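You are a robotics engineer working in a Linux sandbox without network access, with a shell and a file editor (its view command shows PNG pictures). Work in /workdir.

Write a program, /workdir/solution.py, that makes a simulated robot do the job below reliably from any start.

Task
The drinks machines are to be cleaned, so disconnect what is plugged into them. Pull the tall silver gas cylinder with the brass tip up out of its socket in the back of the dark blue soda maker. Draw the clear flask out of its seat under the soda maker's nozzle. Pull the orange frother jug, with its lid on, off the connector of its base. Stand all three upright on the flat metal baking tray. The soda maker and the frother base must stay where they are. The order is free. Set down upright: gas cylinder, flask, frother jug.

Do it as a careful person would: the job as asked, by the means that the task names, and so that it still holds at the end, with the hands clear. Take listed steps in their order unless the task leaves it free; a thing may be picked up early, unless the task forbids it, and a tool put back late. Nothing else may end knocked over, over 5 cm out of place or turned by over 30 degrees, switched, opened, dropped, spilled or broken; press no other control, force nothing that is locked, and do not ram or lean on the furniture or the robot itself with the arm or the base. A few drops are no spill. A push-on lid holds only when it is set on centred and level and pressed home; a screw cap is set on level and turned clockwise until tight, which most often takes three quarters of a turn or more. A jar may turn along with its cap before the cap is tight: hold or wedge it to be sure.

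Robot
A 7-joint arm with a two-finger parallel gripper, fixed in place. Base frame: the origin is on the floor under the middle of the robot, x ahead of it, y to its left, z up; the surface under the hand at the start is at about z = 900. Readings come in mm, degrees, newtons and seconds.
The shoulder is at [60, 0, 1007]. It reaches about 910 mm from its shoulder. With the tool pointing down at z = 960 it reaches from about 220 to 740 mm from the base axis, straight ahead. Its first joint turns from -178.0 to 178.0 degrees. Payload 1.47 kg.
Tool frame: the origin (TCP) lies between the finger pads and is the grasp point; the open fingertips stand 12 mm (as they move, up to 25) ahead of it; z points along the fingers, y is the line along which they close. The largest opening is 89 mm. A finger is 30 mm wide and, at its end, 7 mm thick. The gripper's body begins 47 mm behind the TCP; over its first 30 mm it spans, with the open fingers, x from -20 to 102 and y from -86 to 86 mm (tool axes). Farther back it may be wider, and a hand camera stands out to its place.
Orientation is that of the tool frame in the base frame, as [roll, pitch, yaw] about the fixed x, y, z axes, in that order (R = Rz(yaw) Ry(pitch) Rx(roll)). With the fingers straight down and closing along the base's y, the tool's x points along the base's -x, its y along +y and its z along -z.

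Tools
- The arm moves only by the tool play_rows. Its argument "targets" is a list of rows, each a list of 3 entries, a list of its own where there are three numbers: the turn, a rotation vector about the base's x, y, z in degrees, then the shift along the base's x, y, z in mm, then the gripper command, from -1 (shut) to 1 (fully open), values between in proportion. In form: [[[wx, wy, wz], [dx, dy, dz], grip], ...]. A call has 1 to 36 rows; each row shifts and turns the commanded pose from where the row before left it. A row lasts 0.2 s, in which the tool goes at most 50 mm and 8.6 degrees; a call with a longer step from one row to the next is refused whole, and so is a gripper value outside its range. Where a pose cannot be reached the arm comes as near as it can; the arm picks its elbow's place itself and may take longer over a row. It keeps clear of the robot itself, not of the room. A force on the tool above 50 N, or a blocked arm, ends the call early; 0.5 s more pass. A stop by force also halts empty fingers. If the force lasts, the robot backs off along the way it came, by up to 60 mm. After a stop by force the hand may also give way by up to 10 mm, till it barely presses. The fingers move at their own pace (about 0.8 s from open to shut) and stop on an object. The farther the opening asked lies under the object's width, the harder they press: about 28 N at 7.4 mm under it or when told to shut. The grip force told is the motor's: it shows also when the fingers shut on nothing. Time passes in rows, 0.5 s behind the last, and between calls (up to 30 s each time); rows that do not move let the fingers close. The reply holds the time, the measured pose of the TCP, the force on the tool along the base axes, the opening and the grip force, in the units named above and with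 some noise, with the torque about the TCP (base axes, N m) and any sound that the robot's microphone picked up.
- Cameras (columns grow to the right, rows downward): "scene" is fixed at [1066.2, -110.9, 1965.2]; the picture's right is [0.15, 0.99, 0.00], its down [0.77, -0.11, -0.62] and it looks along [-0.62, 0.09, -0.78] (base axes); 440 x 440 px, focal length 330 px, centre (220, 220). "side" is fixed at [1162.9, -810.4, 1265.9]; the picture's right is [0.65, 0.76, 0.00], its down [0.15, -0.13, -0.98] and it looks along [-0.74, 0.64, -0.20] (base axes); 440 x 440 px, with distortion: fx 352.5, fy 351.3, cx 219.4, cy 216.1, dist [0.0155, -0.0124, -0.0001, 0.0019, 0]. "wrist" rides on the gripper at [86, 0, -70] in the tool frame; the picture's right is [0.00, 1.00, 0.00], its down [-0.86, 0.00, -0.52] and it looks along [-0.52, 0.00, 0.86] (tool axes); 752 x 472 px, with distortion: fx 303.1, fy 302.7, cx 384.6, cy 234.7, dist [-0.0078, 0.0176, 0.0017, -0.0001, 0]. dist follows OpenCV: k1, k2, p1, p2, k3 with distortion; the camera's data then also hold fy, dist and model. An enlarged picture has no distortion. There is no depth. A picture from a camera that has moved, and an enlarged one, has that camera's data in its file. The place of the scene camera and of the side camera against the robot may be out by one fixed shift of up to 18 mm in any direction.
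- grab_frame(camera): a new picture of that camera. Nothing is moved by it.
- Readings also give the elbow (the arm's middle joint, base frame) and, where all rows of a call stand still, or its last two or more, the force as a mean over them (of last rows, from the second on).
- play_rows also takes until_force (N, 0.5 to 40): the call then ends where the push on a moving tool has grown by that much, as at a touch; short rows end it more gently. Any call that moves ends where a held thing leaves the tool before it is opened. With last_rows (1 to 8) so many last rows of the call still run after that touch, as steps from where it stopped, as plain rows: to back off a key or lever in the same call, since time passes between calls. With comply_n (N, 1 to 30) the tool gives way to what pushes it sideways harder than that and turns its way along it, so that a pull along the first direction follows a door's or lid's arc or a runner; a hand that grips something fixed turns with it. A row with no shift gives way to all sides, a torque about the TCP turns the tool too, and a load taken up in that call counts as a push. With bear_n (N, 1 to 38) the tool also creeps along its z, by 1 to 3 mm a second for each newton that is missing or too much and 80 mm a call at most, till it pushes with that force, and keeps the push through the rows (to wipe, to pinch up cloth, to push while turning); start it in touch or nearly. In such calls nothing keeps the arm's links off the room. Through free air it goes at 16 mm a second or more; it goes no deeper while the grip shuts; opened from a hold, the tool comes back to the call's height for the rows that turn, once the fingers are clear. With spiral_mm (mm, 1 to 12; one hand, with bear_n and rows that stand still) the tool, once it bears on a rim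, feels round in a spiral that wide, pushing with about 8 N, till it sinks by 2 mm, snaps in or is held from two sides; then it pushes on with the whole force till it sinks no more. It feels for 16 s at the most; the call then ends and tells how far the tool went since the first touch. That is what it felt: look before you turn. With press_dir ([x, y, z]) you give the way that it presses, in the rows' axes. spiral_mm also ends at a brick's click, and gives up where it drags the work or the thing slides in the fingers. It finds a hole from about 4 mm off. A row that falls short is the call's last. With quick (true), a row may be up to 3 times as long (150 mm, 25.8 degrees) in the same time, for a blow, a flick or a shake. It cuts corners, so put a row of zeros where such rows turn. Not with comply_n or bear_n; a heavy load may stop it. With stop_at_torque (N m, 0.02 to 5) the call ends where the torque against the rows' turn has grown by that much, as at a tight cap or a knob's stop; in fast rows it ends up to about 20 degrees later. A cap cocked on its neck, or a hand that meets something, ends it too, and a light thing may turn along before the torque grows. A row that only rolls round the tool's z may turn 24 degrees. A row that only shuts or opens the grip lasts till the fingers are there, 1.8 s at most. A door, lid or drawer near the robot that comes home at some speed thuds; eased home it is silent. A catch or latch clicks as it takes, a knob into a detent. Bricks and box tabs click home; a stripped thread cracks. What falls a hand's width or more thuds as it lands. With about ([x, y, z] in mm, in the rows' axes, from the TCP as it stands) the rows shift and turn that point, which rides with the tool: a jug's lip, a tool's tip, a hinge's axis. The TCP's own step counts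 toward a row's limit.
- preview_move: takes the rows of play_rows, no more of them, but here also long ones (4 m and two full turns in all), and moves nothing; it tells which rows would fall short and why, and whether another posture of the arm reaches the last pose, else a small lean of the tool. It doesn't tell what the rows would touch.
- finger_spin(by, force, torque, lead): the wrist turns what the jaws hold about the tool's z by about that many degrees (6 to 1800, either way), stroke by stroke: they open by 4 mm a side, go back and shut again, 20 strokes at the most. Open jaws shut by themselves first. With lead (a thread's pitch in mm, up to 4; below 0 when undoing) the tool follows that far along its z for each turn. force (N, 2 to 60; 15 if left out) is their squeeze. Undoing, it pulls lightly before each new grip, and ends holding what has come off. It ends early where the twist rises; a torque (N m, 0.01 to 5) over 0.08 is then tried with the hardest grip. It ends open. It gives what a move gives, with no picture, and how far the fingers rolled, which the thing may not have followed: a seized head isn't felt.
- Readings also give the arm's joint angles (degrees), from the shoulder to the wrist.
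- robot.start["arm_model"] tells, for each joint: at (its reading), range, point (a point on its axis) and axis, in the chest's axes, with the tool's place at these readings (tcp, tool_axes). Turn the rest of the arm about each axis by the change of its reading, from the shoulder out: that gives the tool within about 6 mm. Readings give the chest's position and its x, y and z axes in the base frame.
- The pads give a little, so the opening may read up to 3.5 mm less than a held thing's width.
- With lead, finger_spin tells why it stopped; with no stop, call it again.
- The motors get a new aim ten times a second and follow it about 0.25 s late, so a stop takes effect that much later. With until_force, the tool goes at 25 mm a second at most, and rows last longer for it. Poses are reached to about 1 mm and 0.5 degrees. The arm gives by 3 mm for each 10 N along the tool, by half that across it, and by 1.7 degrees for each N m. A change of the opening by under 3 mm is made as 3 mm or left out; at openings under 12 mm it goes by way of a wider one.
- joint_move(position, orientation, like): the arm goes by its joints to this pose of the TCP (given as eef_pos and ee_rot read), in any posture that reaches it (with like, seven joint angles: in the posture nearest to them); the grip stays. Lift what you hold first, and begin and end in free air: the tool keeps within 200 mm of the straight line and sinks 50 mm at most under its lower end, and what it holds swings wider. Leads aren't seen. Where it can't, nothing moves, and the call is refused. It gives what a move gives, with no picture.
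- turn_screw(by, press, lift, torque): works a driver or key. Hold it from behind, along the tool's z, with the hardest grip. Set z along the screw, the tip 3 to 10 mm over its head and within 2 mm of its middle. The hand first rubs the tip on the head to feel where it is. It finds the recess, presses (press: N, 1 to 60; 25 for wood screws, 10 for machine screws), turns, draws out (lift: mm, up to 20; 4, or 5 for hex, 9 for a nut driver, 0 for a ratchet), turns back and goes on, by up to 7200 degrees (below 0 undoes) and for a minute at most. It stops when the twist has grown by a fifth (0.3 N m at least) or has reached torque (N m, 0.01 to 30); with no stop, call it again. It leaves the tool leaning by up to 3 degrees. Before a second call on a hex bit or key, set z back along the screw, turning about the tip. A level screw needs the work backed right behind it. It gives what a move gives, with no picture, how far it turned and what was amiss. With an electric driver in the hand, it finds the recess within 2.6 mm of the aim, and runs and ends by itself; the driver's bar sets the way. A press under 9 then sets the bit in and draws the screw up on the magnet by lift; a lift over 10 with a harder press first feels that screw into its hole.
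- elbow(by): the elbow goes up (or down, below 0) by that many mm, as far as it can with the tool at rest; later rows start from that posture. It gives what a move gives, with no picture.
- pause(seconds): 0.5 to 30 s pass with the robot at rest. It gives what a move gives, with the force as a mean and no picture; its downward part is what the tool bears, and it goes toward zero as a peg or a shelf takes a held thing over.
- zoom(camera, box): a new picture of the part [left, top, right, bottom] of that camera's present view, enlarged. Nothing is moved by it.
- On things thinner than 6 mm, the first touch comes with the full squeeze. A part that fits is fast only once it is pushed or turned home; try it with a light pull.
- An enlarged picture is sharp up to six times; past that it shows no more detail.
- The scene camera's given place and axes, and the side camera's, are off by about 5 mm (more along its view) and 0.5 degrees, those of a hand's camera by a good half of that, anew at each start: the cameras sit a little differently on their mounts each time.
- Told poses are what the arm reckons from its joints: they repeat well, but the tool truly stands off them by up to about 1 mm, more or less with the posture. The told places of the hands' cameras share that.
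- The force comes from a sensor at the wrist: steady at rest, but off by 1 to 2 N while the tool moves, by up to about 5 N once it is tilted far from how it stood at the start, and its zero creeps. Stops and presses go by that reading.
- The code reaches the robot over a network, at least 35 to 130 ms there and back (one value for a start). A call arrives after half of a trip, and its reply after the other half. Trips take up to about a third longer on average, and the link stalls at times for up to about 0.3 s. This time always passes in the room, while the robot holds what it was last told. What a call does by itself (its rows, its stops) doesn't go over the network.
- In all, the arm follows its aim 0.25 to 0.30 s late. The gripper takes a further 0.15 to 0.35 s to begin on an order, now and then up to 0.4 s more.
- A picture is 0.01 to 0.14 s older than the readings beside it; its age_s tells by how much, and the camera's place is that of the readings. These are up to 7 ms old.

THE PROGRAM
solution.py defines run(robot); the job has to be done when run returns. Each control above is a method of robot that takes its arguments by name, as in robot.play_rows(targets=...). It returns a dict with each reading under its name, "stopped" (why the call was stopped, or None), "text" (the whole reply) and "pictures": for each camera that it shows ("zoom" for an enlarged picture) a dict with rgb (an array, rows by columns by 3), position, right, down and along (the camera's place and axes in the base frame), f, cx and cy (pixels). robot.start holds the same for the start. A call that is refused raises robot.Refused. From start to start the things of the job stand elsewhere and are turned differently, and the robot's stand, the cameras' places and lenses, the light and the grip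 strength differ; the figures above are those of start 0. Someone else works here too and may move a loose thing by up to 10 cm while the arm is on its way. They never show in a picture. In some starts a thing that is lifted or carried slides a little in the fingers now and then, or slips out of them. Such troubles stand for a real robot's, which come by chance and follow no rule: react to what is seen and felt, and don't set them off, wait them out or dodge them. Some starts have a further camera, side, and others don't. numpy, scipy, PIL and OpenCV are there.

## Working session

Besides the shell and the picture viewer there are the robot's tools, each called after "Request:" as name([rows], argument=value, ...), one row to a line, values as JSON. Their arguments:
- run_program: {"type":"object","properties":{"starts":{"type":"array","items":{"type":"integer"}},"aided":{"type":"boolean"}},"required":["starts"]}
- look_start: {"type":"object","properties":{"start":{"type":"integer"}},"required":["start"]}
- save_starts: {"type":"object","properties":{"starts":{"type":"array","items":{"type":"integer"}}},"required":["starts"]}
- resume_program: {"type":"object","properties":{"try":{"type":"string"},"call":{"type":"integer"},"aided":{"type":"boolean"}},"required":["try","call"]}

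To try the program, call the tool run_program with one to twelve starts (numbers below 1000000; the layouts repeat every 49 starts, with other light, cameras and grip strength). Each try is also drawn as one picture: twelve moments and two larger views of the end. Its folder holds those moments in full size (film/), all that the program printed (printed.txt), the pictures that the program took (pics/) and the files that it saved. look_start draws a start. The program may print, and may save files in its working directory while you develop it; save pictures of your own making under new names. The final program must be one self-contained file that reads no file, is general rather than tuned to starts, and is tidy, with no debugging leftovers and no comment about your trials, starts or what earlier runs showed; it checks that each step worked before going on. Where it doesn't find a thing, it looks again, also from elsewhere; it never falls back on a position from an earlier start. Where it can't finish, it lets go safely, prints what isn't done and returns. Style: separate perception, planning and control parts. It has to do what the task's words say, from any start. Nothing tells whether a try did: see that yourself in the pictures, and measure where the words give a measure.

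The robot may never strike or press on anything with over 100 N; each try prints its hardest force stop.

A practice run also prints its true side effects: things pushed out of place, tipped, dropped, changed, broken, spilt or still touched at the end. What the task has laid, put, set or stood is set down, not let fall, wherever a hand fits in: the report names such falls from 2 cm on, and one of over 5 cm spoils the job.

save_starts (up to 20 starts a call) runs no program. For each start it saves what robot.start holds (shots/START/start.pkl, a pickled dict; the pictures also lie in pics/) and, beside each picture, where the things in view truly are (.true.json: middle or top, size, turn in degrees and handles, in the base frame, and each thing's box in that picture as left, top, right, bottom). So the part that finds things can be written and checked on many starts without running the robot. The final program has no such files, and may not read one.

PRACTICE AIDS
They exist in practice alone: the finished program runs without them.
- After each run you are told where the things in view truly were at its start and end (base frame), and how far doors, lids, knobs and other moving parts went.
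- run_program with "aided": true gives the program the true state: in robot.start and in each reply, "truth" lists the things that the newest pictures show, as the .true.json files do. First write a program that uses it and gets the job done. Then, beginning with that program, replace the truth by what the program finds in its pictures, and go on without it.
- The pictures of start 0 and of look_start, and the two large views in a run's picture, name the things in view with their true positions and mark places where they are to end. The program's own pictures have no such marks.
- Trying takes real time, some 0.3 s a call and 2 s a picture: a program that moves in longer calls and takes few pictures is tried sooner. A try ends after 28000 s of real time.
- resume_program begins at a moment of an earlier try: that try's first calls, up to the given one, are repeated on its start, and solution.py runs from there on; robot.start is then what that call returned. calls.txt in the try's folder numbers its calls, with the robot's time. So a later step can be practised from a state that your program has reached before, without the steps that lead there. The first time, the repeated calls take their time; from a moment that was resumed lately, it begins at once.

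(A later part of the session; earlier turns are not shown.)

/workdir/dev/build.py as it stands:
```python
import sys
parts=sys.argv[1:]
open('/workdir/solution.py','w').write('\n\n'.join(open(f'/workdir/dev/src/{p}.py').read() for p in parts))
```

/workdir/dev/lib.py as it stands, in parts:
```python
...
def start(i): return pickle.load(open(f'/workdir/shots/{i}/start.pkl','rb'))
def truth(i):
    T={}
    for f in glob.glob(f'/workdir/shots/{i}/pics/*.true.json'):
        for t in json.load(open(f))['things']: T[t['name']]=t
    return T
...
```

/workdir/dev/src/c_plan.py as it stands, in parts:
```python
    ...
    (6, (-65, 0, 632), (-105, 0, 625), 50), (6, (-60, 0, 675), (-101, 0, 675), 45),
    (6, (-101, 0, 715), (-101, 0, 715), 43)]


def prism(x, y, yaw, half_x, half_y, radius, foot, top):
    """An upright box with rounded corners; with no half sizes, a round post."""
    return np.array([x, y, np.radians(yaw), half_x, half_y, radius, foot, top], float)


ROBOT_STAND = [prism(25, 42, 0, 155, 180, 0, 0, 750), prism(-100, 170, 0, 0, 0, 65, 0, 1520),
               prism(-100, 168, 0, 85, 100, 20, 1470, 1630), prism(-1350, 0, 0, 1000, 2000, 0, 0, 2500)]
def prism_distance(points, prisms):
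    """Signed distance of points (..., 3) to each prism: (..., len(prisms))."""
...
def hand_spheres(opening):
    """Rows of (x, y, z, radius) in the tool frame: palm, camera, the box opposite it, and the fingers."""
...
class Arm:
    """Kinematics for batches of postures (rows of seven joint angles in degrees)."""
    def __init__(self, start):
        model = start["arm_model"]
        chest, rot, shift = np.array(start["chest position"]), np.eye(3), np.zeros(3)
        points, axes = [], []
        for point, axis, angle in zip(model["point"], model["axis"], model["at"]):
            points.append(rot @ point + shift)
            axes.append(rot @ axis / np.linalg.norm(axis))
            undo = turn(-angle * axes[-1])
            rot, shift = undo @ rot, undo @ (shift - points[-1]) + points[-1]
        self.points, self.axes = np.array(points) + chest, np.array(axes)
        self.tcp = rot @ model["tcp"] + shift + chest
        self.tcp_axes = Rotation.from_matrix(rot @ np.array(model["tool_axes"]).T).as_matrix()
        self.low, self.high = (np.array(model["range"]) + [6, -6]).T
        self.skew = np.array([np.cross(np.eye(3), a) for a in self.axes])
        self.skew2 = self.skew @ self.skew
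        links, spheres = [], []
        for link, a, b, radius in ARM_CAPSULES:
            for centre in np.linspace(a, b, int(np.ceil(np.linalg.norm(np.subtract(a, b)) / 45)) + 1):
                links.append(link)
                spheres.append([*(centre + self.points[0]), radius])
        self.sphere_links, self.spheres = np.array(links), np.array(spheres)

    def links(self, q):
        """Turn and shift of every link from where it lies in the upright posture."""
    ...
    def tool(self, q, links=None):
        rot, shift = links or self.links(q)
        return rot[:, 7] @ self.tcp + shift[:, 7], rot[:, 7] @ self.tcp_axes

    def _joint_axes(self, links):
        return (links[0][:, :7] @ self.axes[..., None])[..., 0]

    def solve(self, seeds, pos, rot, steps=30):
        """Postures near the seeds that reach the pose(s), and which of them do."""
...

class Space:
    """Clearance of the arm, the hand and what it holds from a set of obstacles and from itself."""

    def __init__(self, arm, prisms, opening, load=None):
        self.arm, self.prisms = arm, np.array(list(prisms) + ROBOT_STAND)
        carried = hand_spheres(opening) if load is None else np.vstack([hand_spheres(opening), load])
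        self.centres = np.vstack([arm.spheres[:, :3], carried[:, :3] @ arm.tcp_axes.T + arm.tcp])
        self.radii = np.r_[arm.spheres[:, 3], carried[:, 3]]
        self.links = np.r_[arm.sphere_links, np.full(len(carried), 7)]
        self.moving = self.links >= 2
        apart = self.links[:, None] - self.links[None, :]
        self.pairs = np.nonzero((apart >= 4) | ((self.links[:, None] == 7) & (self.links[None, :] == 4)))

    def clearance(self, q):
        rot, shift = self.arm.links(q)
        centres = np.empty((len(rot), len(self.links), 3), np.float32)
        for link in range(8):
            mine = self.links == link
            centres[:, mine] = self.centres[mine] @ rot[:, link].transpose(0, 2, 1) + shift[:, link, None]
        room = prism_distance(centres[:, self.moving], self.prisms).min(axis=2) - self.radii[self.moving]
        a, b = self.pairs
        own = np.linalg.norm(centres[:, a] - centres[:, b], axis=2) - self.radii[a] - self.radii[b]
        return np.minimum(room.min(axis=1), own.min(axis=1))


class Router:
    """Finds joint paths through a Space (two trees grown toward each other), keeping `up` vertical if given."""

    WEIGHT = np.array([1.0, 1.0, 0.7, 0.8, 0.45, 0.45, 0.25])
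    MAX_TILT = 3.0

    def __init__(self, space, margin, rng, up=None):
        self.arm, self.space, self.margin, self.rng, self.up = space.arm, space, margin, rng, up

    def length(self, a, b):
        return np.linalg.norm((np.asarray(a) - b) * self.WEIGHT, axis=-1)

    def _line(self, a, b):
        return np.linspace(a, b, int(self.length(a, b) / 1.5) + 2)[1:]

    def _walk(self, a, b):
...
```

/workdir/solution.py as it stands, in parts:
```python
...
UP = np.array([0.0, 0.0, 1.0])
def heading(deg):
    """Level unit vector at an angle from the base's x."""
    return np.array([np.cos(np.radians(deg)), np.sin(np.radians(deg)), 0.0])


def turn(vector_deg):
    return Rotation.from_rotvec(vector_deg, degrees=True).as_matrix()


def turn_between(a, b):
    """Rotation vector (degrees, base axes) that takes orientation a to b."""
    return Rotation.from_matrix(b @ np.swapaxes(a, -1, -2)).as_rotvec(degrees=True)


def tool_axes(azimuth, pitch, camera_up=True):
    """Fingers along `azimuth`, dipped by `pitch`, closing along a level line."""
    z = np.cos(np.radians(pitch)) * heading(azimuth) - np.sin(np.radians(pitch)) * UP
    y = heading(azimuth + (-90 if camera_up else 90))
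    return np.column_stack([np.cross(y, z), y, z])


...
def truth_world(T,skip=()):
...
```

```bash
cd /workdir; cat dev/pred.py; grep -n -B1 -A1 '^elbow' runs/011_start26/printed.txt | cut -c1-260; tail -5 runs/011_start26/calls.txt | cut -c1-200; python3 - <<'E'
import sys; sys.path.insert(0,'dev')
import lib, numpy as np
for i in [0,1,2,3,4,5,6,7,8,9,10,11,12,13,14,15,16,17,18,19,20,21,22,24,25,26,27,28,29]:
    s=lib.start(i); print(i,s['joint angles'],s['elbow'],s['ee_rot'])
E
```

```text
import sys,json; sys.path.insert(0,'/workdir/dev');sys.path.insert(0,'/workdir')
from feas import *
np.set_printoptions(precision=1,suppress=True,linewidth=170)
log=json.load(open(sys.argv[1]+'/log.json'))
for q0,q1,p1,R1 in log:
    q0=np.array(q0);q1=np.array(q1);p0,R0=arm.tool(q0);p1,R1=arm.tool(q1);w=turn_between(R0[0],R1[0]);q=q0
    for t in np.linspace(0,1,21)[1:]: q,ok=arm.solve(q,p0+(p1-p0)*t,turn(w*t)@R0[0])
    print(q1,'move',round(np.linalg.norm(q1-q0)),'err',q1-q[0])
28-play_rows 41.7 [200.3, -300.0, 1298.3] [179.7, 9.9, 129.9] F [0.2, 0.4, 0.2] T [-0.05, 0.02, 0.0] w 88.7 0.1 q [-134.5, -29.5, 34.6, 80.3, 27.2, 115.7, 141.4]  
29:elbow 43.2 [200.4, -300.3, 1298.2] [179.7, 9.9, 129.9] F [0.2, -0.2, -0.2] T [0.03, 0.03, 0.01] w 88.7 0.0 q [-170.7, -44.7, 35.8, 76.8, 48.4, 131.3, 122.8]  
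30-[238.0, -1.9, 1244.9]
31:elbow 44.1 [200.3, -300.4, 1298.2] [179.7, 9.9, 129.9] F [0.2, 0.1, -0.1] T [-0.01, 0.03, 0.0] w 88.7 0.1 q [-170.6, -44.6, 35.9, 76.8, 48.4, 131.3, 122.8]  
32-[238.1, -2.1, 1246.0]
33:elbow 46.3 [200.1, -300.9, 1297.8] [179.7, 9.8, 129.8] F [0.1, 0.0, 0.0] T [0.0, 0.02, 0.0] w 88.7 0.1 q [-82.0, -20.2, 8.9, 81.9, 7.6, 108.9, 159.8]  
34-[61.0, 52.9, 1300.0]
35:elbow 47.3 [200.3, -300.5, 1298.3] [179.7, 9.9, 129.9] F [0.0, 0.0, -0.2] T [0.0, 0.0, 0.0] w 88.7 0.1 q [-82.2, -20.2, 9.0, 81.9, 7.7, 109.0, 159.7]  
36-[61.0, 52.9, 1300.0]
28 41.7 s play_rows
29 43.2 s elbow
30 44.1 s elbow
31 46.3 s elbow
32 47.3 s elbow
0 [89.9, -35.7, -47.1, 85.9, -28.7, 117.0, -145.2] [98.0, -142.1, 1266.0] [180.0, 0.0, 179.9]
1 [66.9, -30.3, -20.9, 90.3, -12.1, 117.9, -137.0] [36.0, -103.9, 1285.1] [-179.7, 0.1, -180.0]
2 [62.8, -21.2, -17.8, 75.1, -7.7, 124.9, -138.3] [47.0, -60.0, 1298.1] [-180.0, 0.0, 180.0]
3 [87.2, -33.3, -31.4, 80.3, -21.2, 127.1, -133.1] [81.1, -124.9, 1276.0] [-179.9, 0.0, 180.0]
4 [-34.9, -19.8, 0.9, 76.2, 0.3, 123.6, 146.2] [20.1, 29.1, 1300.2] [-179.9, 0.0, 179.9]
5 [89.8, -31.4, -44.4, 82.1, -24.4, 118.9, -142.6] [96.1, -121.0, 1277.1] [179.8, 0.0, 180.0]
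6 [-55.8, -13.9, -0.4, 76.2, -0.1, 117.7, 123.8] [49.1, 16.1, 1304.2] [180.0, 0.0, 179.9]
7 [-30.4, -12.3, -7.0, 79.7, -1.5, 112.6, 142.1] [47.0, -0.2, 1303.9] [179.9, 0.1, -180.0]
8 [-119.5, -46.7, 32.3, 80.0, 34.4, 136.4, 110.3] [174.8, 145.3, 1239.8] [-179.9, 0.0, 180.0]
9 [-55.7, -16.3, -0.1, 91.2, 0.0, 105.1, 124.2] [42.1, 26.0, 1303.0] [180.0, 0.0, 180.0]
10 [39.0, -8.0, 0.5, 89.7, 0.1, 98.3, -140.5] [68.0, 7.0, 1304.0] [180.0, 0.0, -180.0]
11 [70.0, -23.3, -28.2, 93.6, -11.3, 106.9, -139.5] [58.0, -77.8, 1293.9] [180.0, 0.0, 179.9]
12 [88.5, -41.4, -42.8, 95.1, -29.7, 114.6, -139.6] [91.0, -166.1, 1251.9] [180.0, 0.1, 179.9]
13 [-38.0, -19.4, 4.3, 74.9, 1.7, 124.5, 147.1] [24.9, 33.1, 1301.1] [180.0, 0.0, 179.9]
14 [88.8, -27.6, -48.1, 84.8, -22.0, 112.8, -144.8] [97.0, -106.0, 1283.1] [180.0, 0.0, -180.0]
15 [71.1, -41.7, -27.8, 101.0, -20.2, 115.7, -139.5] [31.1, -160.0, 1256.8] [-180.0, 0.1, 179.9]
16 [-38.5, -24.1, 1.8, 86.0, 0.9, 118.1, 143.6] [4.9, 46.0, 1296.0] [180.0, 0.0, 180.0]
17 [76.2, -22.7, -41.3, 81.2, -16.4, 115.2, -149.9] [75.0, -83.0, 1293.2] [-180.0, 0.1, 179.9]
18 [62.7, -20.7, -19.8, 86.4, -7.5, 113.2, -138.6] [48.9, -59.0, 1299.1] [-179.9, -0.2, 179.8]
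19 [-29.4, -19.7, -9.0, 87.6, -3.2, 111.9, 141.0] [13.0, 17.0, 1300.0] [180.0, 0.0, 179.9]
20 [37.1, -6.3, -1.8, 83.0, -0.3, 103.1, -145.0] [77.0, 10.9, 1304.0] [-180.0, 0.1, -179.8]
21 [84.8, -37.6, -35.8, 94.6, -23.3, 115.4, -135.4] [76.9, -147.0, 1265.0] [-180.0, 0.0, -180.0]
22 [-51.2, -20.2, 0.3, 79.5, 0.1, 120.7, 129.0] [28.0, 40.0, 1300.0] [-180.0, -0.1, -179.9]
24 [-35.3, -20.8, -1.3, 79.0, -0.7, 121.8, 143.1] [14.1, 30.9, 1300.1] [-179.9, -0.1, 180.0]
25 [87.8, -26.1, -41.8, 82.5, -19.0, 116.2, -139.6] [90.9, -95.1, 1287.2] [180.0, 0.0, -179.9]
26 [-52.7, -17.0, 0.2, 93.4, 0.1, 103.6, 127.5] [39.0, 28.0, 1303.0] [180.0, 0.0, 179.9]
27 [75.6, -20.5, -32.0, 84.9, -11.6, 112.4, -139.3] [72.0, -65.8, 1297.1] [-179.9, -0.1, -180.0]
28 [67.3, -33.6, -26.3, 89.0, -16.6, 120.7, -143.8] [34.1, -122.9, 1277.0] [180.0, 0.1, 180.0]
29 [-94.6, -52.8, 31.7, 96.8, 31.6, 127.0, 126.2] [104.1, 204.0, 1220.0] [180.0, 0.0, 180.0]
```

```bash
cd /workdir; cp dev/src/c_plan.py dev/src/old_plan.py; python3 - <<'E'
s=open('dev/src/c_plan.py').read()
i=s.index('    def _joint_axes');j=s.index('class Space');k=s.index('class Router')
arm_tail='''    def solve(self, seeds, pos, rot, steps=3):
        """The postures that the least joint motion from the seeds leads to, and which of them reach the pose."""
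        q, lever = np.array(seeds, float).reshape(-1, 7), 300.0
        for step in range(steps + 1):
            link_rot, link_shift = links = self.links(q)
            at, axes = self.tool(q, links)
            error = np.hstack([pos - at, np.radians(turn_between(axes, rot)) * lever])
            miss = np.linalg.norm(error, axis=1)
            if step == steps or miss.max() < 0.1:
                return q, (miss < 0.5) & (q > self.low).all(axis=1) & (q < self.high).all(axis=1)
            spin = (link_rot[:, :7] @ self.axes[..., None])[..., 0]
            pivot = (link_rot[:, :7] @ self.points[..., None])[..., 0] + link_shift[:, :7]
            jac = np.concatenate([np.cross(spin, at[:, None] - pivot), spin * lever], axis=2)
            damping = (10 + 2 * miss)[:, None, None] * np.eye(6)
            move = np.degrees(jac @ np.linalg.solve(jac.transpose(0, 2, 1) @ jac + damping, error[..., None]))[..., 0]
            move *= np.minimum(1, 30 / (np.abs(move).max(axis=1, keepdims=True) + 1e-9))
            q = np.clip(q + move, self.low, self.high)


'''
s=s[:i]+arm_tail
s=s.replace('''        self.low, self.high = (np.array(model["range"]) + [6, -6]).T
''','''        self.low, self.high = (np.array(model["range"], float) + [10, -10]).T
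        self.low[3] = ELBOW_STRAIGHT
''').replace('''def prism(x''','''ELBOW_STRAIGHT = 30.0


def prism(x''',1).replace("715), 43)]\n\n\nELBOW","715), 43)]\nELBOW")
s+='''class Space:
    """Clearance of the arm, the hand and what it holds from a set of obstacles and from the arm itself.

    `lenient` is added to the clearance of the hand and its load, for the work close to the machines.
    """

    def __init__(self, arm, prisms, opening, load=(), arm_only=(), lenient=0.0):
        self.arm, self.lenient = arm, lenient
        self.hand_prisms = np.array(list(prisms) + ROBOT_STAND)
        self.arm_prisms = np.array(list(prisms) + ROBOT_STAND + list(arm_only))
        carried = np.vstack([hand_spheres(opening), *load])
        self.centres = np.vstack([arm.spheres[:, :3], carried[:, :3] @ arm.tcp_axes.T + arm.tcp])
        self.radii = np.r_[arm.spheres[:, 3], carried[:, 3]].astype(np.float32)
        self.links = np.r_[arm.sphere_links, np.full(len(carried), 7)]
        apart = self.links[:, None] - self.links[None, :]
        self.pairs = np.nonzero((apart >= 4) | ((self.links[:, None] == 7) & (self.links[None, :] == 4)))

    def clearance(self, q):
        rot, shift = self.arm.links(q)
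        centres = np.empty((len(rot), len(self.links), 3), np.float32)
        for link in range(8):
            mine = self.links == link
            centres[:, mine] = self.centres[mine] @ rot[:, link].transpose(0, 2, 1) + shift[:, link, None]
        hand, arm = self.links == 7, (self.links >= 2) & (self.links < 7)
        hand_room = prism_distance(centres[:, hand], self.hand_prisms).min(axis=2) - self.radii[hand]
        arm_room = prism_distance(centres[:, arm], self.arm_prisms).min(axis=2) - self.radii[arm]
        a, b = self.pairs
        own_room = np.linalg.norm(centres[:, a] - centres[:, b], axis=2) - self.radii[a] - self.radii[b]
        return np.minimum(hand_room.min(axis=1) + self.lenient, np.minimum(arm_room.min(axis=1), own_room.min(axis=1)))

    def sweep(self, q, moves, margin):
        """Predicts straight tool moves (rows of shift and turn) from postures, as far as each keeps its margin.

        Gives the postures reached, the part of each move that is made, and a cost that grows with joint
        travel and tightness. A move that begins inside the margin may not come any closer.
        """
        q, moves = np.array(q, float).reshape(-1, 7), np.reshape(moves, (-1, 6))
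        pos, rot = self.arm.tool(q)
        steps = np.ceil(move_length(moves) / 14 + 1e-6)
        done, cost, room = np.zeros(len(q)), np.zeros(len(q)), self.clearance(q)
        live = np.arange(len(q))
        while len(live):
            part = moves[live] * ((done[live] + 1) / steps[live])[:, None]
            new, good = self.arm.solve(q[live], pos[live] + part[:, :3], turn(part[:, 3:]) @ rot[live])
            travel, new_room = np.abs(new - q[live]).max(axis=1), self.clearance(new)
            good &= (travel < 9) & (new_room >= np.minimum(margin, room[live] - 0.02))
            live, new, travel, new_room = live[good], new[good], travel[good], new_room[good]
            q[live], room[live] = new, new_room
            cost[live] += (1 + travel / 3) * (1 + (np.maximum(0, 50 - new_room) / 20) ** 2)
            done[live] += 1
            live = live[done[live] < steps[live]]
        return q, done / steps, cost


def move_length(moves):
    """Size of moves in mm, a degree counting as four."""
    return np.maximum(np.linalg.norm(moves[..., :3], axis=-1), 4 * np.linalg.norm(moves[..., 3:], axis=-1))


def move_between(pos, rot, to_pos, to_rot):
    return np.concatenate([to_pos - pos, turn_between(rot, to_rot)], axis=-1)


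class Goal:
    """A tool pose, the cost of choosing it, and the legs (space, move) that must be possible from it."""

    def __init__(self, pos, rot, cost=0.0, legs=(), **notes):
        self.pos, self.rot, self.cost, self.legs = np.array(pos, float), rot, cost, legs
        self.__dict__.update(notes)

    def follow(self, q, margin):
        """Cost of the legs from each of the postures, infinite where they can't be made."""
        q, total = np.array(q, float).reshape(-1, 7), np.zeros(len(np.atleast_2d(q)))
        for space, move in self.legs:
            live = np.isfinite(total)
            if live.any():
                q[live], part, cost = space.sweep(q[live], np.tile(move, (live.sum(), 1)), margin)
                total[live] += np.where(part == 1, 0.3 * cost, np.inf)
        return total


class Router:
    """Grows a tree of predicted straight tool moves from a posture till it reaches one of the goals."""

    BATCH, STOP_COST = 72, 12.0

    def __init__(self, space, margin, rng, upright=False):
        self.arm, self.space, self.margin, self.rng, self.upright = space.arm, space, margin, rng, upright

    def _toward(self, q, goals):
        """Moves from the postures to the goals; half turns and more go either way round."""
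        moves = move_between(*self.arm.tool(q), np.array([g.pos for g in goals]), np.array([g.rot for g in goals]))
        angle = np.linalg.norm(moves[:, 3:], axis=1)
        other = (angle > 130) & (self.rng.random(len(q)) < 0.4)
        moves[other, 3:] *= (1 - 360 / angle[other])[:, None]
        return moves

    def _explore(self, q, goals):
        """Random moves, most of them part of the way to a goal or round the robot's axis toward it."""
        count, pos = len(q), self.arm.tool(q)[0]
        moves = self._toward(q, goals) * self.rng.uniform(-0.1, 1, (count, 2)).repeat(3, axis=1)
        near = self.rng.random(count) < 0.5
        bearing = self.rng.uniform(-110, 110, count)
        inner = np.column_stack([np.cos(np.radians(bearing)), np.sin(np.radians(bearing)), np.zeros(count)])
        inner = inner * self.rng.uniform(150, 450, (count, 1)) + [60, 0, 0] + UP * self.rng.uniform(1200, 1650, (count, 1))
        moves[near, :3] = (inner - pos)[near]
        moves += self.rng.normal(0, 1, (count, 6)) * [100, 100, 100, 25, 25, 45] * self.rng.random((count, 1))
        if self.upright:
            moves[:, 3:5] = 0
        return moves

    def route(self, start, goals, rounds=40, patience=2):
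        """The cheapest way found, as (goal, moves), or None."""
        postures, paths, costs, visits = np.array([start], float), [[]], np.zeros(1), np.zeros(1)
        liking = np.exp(-(np.array([g.cost for g in goals]) - min(g.cost for g in goals)) / 60)
        best, fresh = (np.inf, None), np.zeros(self.BATCH, int)

        def some_goals(count):
            return [goals[i] for i in self.rng.choice(len(goals), count, p=liking / liking.sum())]

        for _ in range(rounds):
            aims = some_goals(len(fresh))
            moves = self._toward(postures[fresh], aims)
            q, part, cost = self.space.sweep(postures[fresh], moves, self.margin)
            for goal in {id(g): g for g, p in zip(aims, part) if p == 1}.values():
                mine = np.array([i for i, g in enumerate(aims) if g is goal and part[i] == 1])
                total = costs[fresh[mine]] + cost[mine] + goal.cost
                if total.min() < best[0]:
                    total += goal.follow(q[mine], self.margin)
                    i = mine[np.argmin(total)]
                    if total.min() < best[0]:
                        best = (total.min(), (goal, paths[fresh[i]] + [moves[i]]))
            if best[1]:
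                patience -= 1
                if patience < 0 or len(best[1][1]) == 1:
                    break
            pos = self.arm.tool(postures)[0]
            crowd = (np.linalg.norm(pos[:, None] - pos, axis=2) < 120).sum(axis=1)
            weight = np.exp(-costs / 250) / crowd / (1 + visits / 8) * (costs < best[0])
            roots = self.rng.choice(len(postures), self.BATCH, p=weight / weight.sum())
            np.add.at(visits, roots, 1)
            moves = self._explore(postures[roots], some_goals(self.BATCH))
            q, part, cost = self.space.sweep(postures[roots], moves, self.margin + 10)
            moves *= part[:, None]
            kept = np.nonzero(move_length(moves) > 25)[0]
            fresh = np.r_[len(postures) + np.arange(len(kept)), self.rng.integers(len(postures), size=8)]
            postures, visits = np.vstack([postures, q[kept]]), np.r_[visits, np.zeros(len(kept))]
            costs = np.r_[costs, costs[roots[kept]] + cost[kept] + self.STOP_COST]
            paths += [paths[roots[i]] + [moves[i]] for i in kept]
        return best[1]
'''
open('dev/src/c_plan.py','w').write(s)
E
cat > dev/src/x_grasp.py <<'E'
CLUTTER=[prism(1230,0,0,1000,2000,0,0,1065)]
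LOW=[prism(1230,0,0,1000,2000,0,0,1020)]
def stack(x,y,parts):
    return np.array([[x,y,z,r] for z,r in parts],float)
def shape(kind,x,y,foot,hd=90):
    if kind=='flask': return stack(x,y,[(foot+z,r) for z,r in [(25,46),(60,43),(95,43),(130,43),(165,33),(195,24)]])
    if kind=='cyl': return stack(x,y,[(foot+z,33) for z in range(15,250,25)]+[(foot+270,20),(foot+292,14)])
    h=heading(hd)*81
    return np.vstack([stack(x,y,[(foot+z,r) for z,r in [(30,54),(65,50),(100,55),(135,14)]]),stack(x+h[0],y+h[1],[(foot+36,9),(foot+108,9)])])
def in_tool(S,pos,rot): return np.c_[(S[:,:3]-pos)@rot,S[:,3]]
def shift(v): return np.r_[v,0,0,0]
def hand_room(pos,rot,w,W):
    h=hand_spheres(w);return (prism_distance(h[:,:3]@rot.T+pos,W).min(1)-h[:,3]).min()
def reachable(arm,pos,rot):
    k=pos-247*rot[:,2]-arm.points[0]
    return np.linalg.norm(k)<712
OWN={'flask':('flask','flask2','flask3'),'cyl':('cyl','cyl2','cyl3'),'jug':('jug','knob','jh','jh2','jh3')}
HIDDEN=('spinner','gjug','strip','plug','egg','glasses')
def grasp_goals(arm,kind,W,f,c,yaw):
    known={k:v for k,v in W.items() if k not in HIDDEN}
    P=list(known.values());rest=[v for k,v in known.items() if k not in OWN[kind]]
    goals=[]
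    if kind=='jug':
        j=W['jug'][:2];bar=np.array([*W['jh'][:2],1002]);w=28;held=12
        opts=[(az,p,True,bar,d,(abs(p-36)*6+abs(az+10)*1.5+(d-10)*5)) for az in range(-30,16,5) for p in (30,33,36,40) for d in (10,14)]
        S=shape('jug',*j,924)
    elif kind=='flask':
        w=62;held=42
        opts=[(yaw+180+rel,p,up,np.array([*f[:2],1126]),7,(0 if up else 60)) for rel in range(-80,81,10) for p in (0,5,10) for up in (True,False)]
        S=shape('flask',*f[:2],920)
    else:
        w=42;held=22
        opts=[(az,p,True,np.array([*c[:2],1211]),4,abs(p-20)) for az in range(-180,180,15) for p in (5,20,35,50,65)]
        S=shape('cyl',*c[:2],920)
    so=Space(arm,P,w,arm_only=LOW,lenient=17)
    for az,p,up,pt,ahead,cost in opts:
        R=tool_axes(az,p,up);pos=pt-R[:,2]*ahead
        if not reachable(arm,pos,R): continue
        room=min(hand_room(pos-R[:,2]*s,R,w,P) for s in (0,15,30))
        if room<3: continue
        back=next((b for b in (70,90,110,130,150) if hand_room(pos-R[:,2]*b,R,w,P+CLUTTER)>23),None)
        if back is None:
            back=70
        pre=pos-R[:,2]*back;rise=max(0,23-hand_room(pre,R,w,CLUTTER))
        sh=Space(arm,rest,held,arm_only=LOW,lenient=17)
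        legs=[(so,shift(-UP*rise)),(so,shift(R[:,2]*back))]
        if kind=='flask':
            u=heading(yaw);out=(u*1.0-heading(az)*0.6);out*=110/(out@u)
            legs+=[(sh,shift(UP*11)),(sh,shift(out)),(sh,shift(UP*185))]
        elif kind=='jug': legs+=[(sh,shift(UP*30)),(sh,shift(UP*150-heading(az)*40))]
        else: legs+=[(sh,shift(UP*55)),(sh,shift(-heading(yaw)*25+UP*20))]
        goals.append(Goal(pre+UP*rise,R,cost+10*max(0,12-room),legs,load=in_tool(S,pos,R),w=w,held=held,az=az,p=p,up=up,grasp=pos,axis=S[0,:2],foot=924 if kind=='jug' else 920))
    return goals
def place_goals(arm,g,spot,P):
    goals=[];sp=Space(arm,P,g.held,arm_only=LOW,lenient=10)
    for az in range(-120,31,10):
        T=turn([0,0,az-g.az]);pos=np.array([*spot,903])+T@(g.grasp-[*g.axis,g.foot]);R=T@g.rot
        if not reachable(arm,pos,R) or not reachable(arm,pos+UP*190,R): continue
        goals.append(Goal(pos+UP*190,R,0,[(sp,shift(-UP*190)),(sp,shift(-R[:,2]*70)),(sp,shift(UP*60))],az=az))
    return goals
E
cat > dev/off.py <<'E'
import sys,time; sys.path.insert(0,'/workdir/dev');sys.path.insert(0,'/workdir')
import lib, numpy as np
from solution import *
def world(i):
    T=lib.truth(i);T['soda flask0']=T['soda flask'];T['gas cylinder0']=T['gas cylinder']
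    return truth_world(T)+(np.array(T['baking tray']['centre']),)
def runpath(sp,q,moves,true=None):
    m=99
    for mv in moves:
        for k in range(6):
            q=sp.sweep(q,mv/6,-999)[0][0]
            if true is not None: m=min(m,true.clearance(q)[0])
    return q,round(float(m))
for i in map(int,sys.argv[1:]):
    st=lib.start(i);arm=Arm(st);rng=np.random.default_rng(0);q=np.array(st['joint angles'])
    W,f,c,yaw,tray=world(i);o=f'{i:2d} '
    for kind,dy in (('jug',120),('flask',-120),('cyl',0)):
        known=[v for k,v in W.items() if k not in HIDDEN]
        t=time.time();goals=grasp_goals(arm,kind,W,f,c,yaw)
        sp=Space(arm,known+CLUTTER,goals[0].w)
        r=Router(sp,20,rng).route(q,goals)
        if r is None: o+=f'| {kind} NO GRASP ({len(goals)}) {time.time()-t:.0f}s';continue
        g,moves=r;q,_=runpath(sp,q,moves)
        o+=f'| {kind} az{g.az:.0f} p{g.p}{"" if g.up else "dn"} n{len(moves)} {time.time()-t:.0f}s '
        q,m=runpath(sp,q,[mv for _,mv in g.legs],Space(arm,[W[k] for k in HIDDEN],g.w));o+=f'h{m} '
        for k in OWN[kind]: del W[k]
        known=[v for k,v in W.items() if k not in HIDDEN]
        spot=tray[:2]+[-30,dy];t=time.time()
        sp=Space(arm,known+CLUTTER,g.held,[g.load])
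        r=Router(sp,20,rng,True).route(q,place_goals(arm,g,spot,known))
        if r is None: o+=f'NO PLACE {time.time()-t:.0f}s {q.round()}';break
        p,moves=r;o+=f'-> az{p.az} n{len(moves)} {time.time()-t:.0f}s '
        q,_=runpath(sp,q,moves+[mv for _,mv in p.legs])
        W['put'+kind]=prism(*spot,0,0,0,{'jug':48,'flask':40,'cyl':30}[kind],900,{'jug':1050,'flask':1120,'cyl':1210}[kind])
    print(o,flush=True)
E
python3 dev/build.py a_head c_plan x_dev x_grasp; export OMP_NUM_THREADS=1 OPENBLAS_NUM_THREADS=1; (timeout 550 python3 dev/off.py 0 1 2 3 4 > /tmp/a.txt 2>&1 &  timeout 550 python3 dev/off.py 5 6 7 8 10 > /tmp/b.txt 2>&1; wait); cat /tmp/a.txt /tmp/b.txt
```

```text
 0 | jug az-10 p30 n3 2s h3 NO PLACE 7s [ 64.  35.   4.  54. -62.  80.  83.]
 1 | jug az-10 p30 n4 2s h3 NO PLACE 5s [ 69.  29.   3.  62. -61.  82.  87.]
 2 | jug az-15 p33 n2 1s h10 NO PLACE 3s [ 53.  44.  47.  45. -90. 104.  86.]
 3 | jug NO GRASP (1) 8s| flask NO GRASP (32) 7s| cyl az45 p20 n1 0s h29 -> az0 n2 1s 
 4 | jug NO GRASP (7) 6s| flask az-37 p5 n6 1s h43 NO PLACE 3s [ 16.   5.  64.  92. -87. 116.  97.]
 5 | jug NO GRASP (7) 9s| flask az86 p10 n2 1s h39 NO PLACE 8s [ 58. -54. -21. 133.  51.  47. -69.]
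 6 | jug NO GRASP (13) 4s| flask NO GRASP (89) 4s| cyl NO GRASP (5) 4s
 7 | jug NO GRASP (18) 3s| flask NO GRASP (89) 4s| cyl NO GRASP (34) 3s
 8 | jug NO GRASP (13) 5s| flask NO GRASP (23) 4s| cyl az-60 p35 n5 1s h45 -> az-40 n2 1s 
Traceback (most recent call last):
  File "/workdir/dev/off.py", line 20, in <module>
    sp=Space(arm,known+CLUTTER,goals[0].w)
                               ~~~~~^^^
IndexError: list index out of range
```

```bash
cd /workdir; cat dev/why.py; cat > dev/dbg.py <<'E'
import sys,time; sys.path.insert(0,'/workdir/dev');sys.path.insert(0,'/workdir')
import lib, numpy as np
from solution import *
def world(i):
    T=lib.truth(i);T['soda flask0']=T['soda flask'];T['gas cylinder0']=T['gas cylinder']
    return truth_world(T)+(np.array(T['baking tray']['centre']),)
i=int(sys.argv[1]);kind=sys.argv[2]
st=lib.start(i);arm=Arm(st);rng=np.random.default_rng(0);q=np.array(st['joint angles'])
W,f,c,yaw,tray=world(i)
known=[v for k,v in W.items() if k not in HIDDEN]
goals=grasp_goals(arm,kind,W,f,c,yaw);sp=Space(arm,known+CLUTTER,goals[0].w)
print('start room',sp.clearance(q))
for g in goals[::max(1,len(goals)//14)]:
    Q,ok=arm.solve(rng.uniform(arm.low,arm.high,(150,7)),g.pos,g.rot,40);Q=Q[ok]
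    if not len(Q): print(round(g.az),g.p,g.up,'no ik');continue
    cl=sp.clearance(Q);Q=Q[cl>20];o=f'{g.az:.0f} {g.p} {g.up} ik {len(cl)} free {len(Q)} max {cl.max():.0f} legs'
    for s,m in g.legs:
        if not len(Q): break
        Q,part,_=s.sweep(Q,np.tile(m,(len(Q),1)),20);Q=Q[part==1];o+=f' {len(Q)}'
    print(o,Q[:1].round())
E
export OMP_NUM_THREADS=1; python3 dev/dbg.py 6 jug;python3 dev/dbg.py 6 flask;python3 dev/dbg.py 6 cyl
```

```text
import sys; sys.path.insert(0,'/workdir/dev');sys.path.insert(0,'/workdir')
from feas import *
def why(q,W,w=89,load=None):
    sp=Space(arm,W.values(),w,load);names=list(W)+['ped','mast','masthead','wall']
    rot,shift=arm.links(q);C=np.einsum('mij,mj->mi',rot[0,sp.links],sp.centres)+shift[0,sp.links]
    D=prism_distance(C,sp.prisms)-sp.radii[:,None];D[~sp.moving]=999
    o=[(round(float(D[:,k].min())),names[k],int(sp.links[D[:,k].argmin()]),int(D[:,k].argmin())) for k in range(len(names))]
    a,b=sp.pairs;own=np.linalg.norm(C[a]-C[b],axis=1)-sp.radii[a]-sp.radii[b];k=own.argmin()
    o.append((round(float(own[k])),'self',int(sp.links[a[k]]),int(sp.links[b[k]])))
    return sorted(o)[:3]
if __name__=='__main__':
    W=world(6)[0]
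    for q in [[-77.6,-44.8,47.4,53,12,96.2,49.7],[-64.1, -33.0, 62.6, 53.5, -13.8, 96.1, 61.8],[-77,-79.3,81.8,53.5,35.6,75.7,63.9]]:
        print(why(q,W),arm.tool(q)[0])
    for i in [7,14,15,17,21,25,27,28,29]: print(i,why(lib.start(i)['joint angles'],world(i)[0]))
start room [50.7]
-20 30 True no ik
-20 30 True no ik
-15 30 True ik 54 free 20 max 23 legs 8 4 4 0 []
-15 30 True ik 58 free 19 max 23 legs 12 9 9 0 []
-15 33 True ik 68 free 21 max 23 legs 15 12 12 0 []
-15 33 True ik 50 free 11 max 23 legs 8 5 5 0 []
-15 36 True no ik
-15 40 True no ik
-10 30 True ik 55 free 14 max 23 legs 9 5 5 4 [[-99. -51. 149.  31. -33.  84.  73.]]
-10 30 True ik 69 free 10 max 23 legs 5 3 3 1 [[-94. -54. 131.  31. -18.  82.  70.]]
-10 33 True ik 55 free 8 max 23 legs 3 0 []
-10 36 True ik 59 free 12 max 23 legs 6 0 []
-5 30 True ik 54 free 10 max 23 legs 6 0 []
start room [50.7]
-75 0 True ik 58 free 0 max 17 legs []
-65 0 True ik 49 free 0 max 15 legs []
-55 0 True ik 45 free 0 max 16 legs []
-45 0 True ik 51 free 22 max 20 legs 21 21 21 20 20 [[ 99.   7. -11.  89. -83. 133.  98.]]
-35 0 False ik 46 free 0 max -10 legs []
-25 5 True ik 35 free 12 max 30 legs 12 11 11 10 8 [[-23.  23. 132. 108. -97. 136.  98.]]
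-15 10 True ik 45 free 14 max 24 legs 14 13 0 []
5 0 True ik 22 free 3 max 23 legs 3 3 3 3 3 [[ 85. -45.   3. 136. -88.  82.  91.]]
15 0 False ik 3 free 0 max -1 legs []
25 5 True ik 16 free 7 max 23 legs 7 0 []
35 5 False ik 36 free 0 max -8 legs []
55 0 True ik 28 free 8 max 20 legs 8 5 5 2 2 [[  86.  -62.   -8.  134.  116.  -30. -127.]]
65 0 False ik 67 free 0 max -0 legs []
75 0 False ik 55 free 0 max 10 legs []
85 0 False ik 60 free 0 max 2 legs []
start room [50.7]
105 5 True ik 56 free 0 max -9 legs []
120 5 True ik 59 free 4 max 33 legs 4 4 4 4 [[ 24.  45. -50.  48. 123. 131. -84.]]
120 20 True ik 60 free 4 max 28 legs 4 4 4 0 []
120 35 True no ik
135 5 True no ik
```

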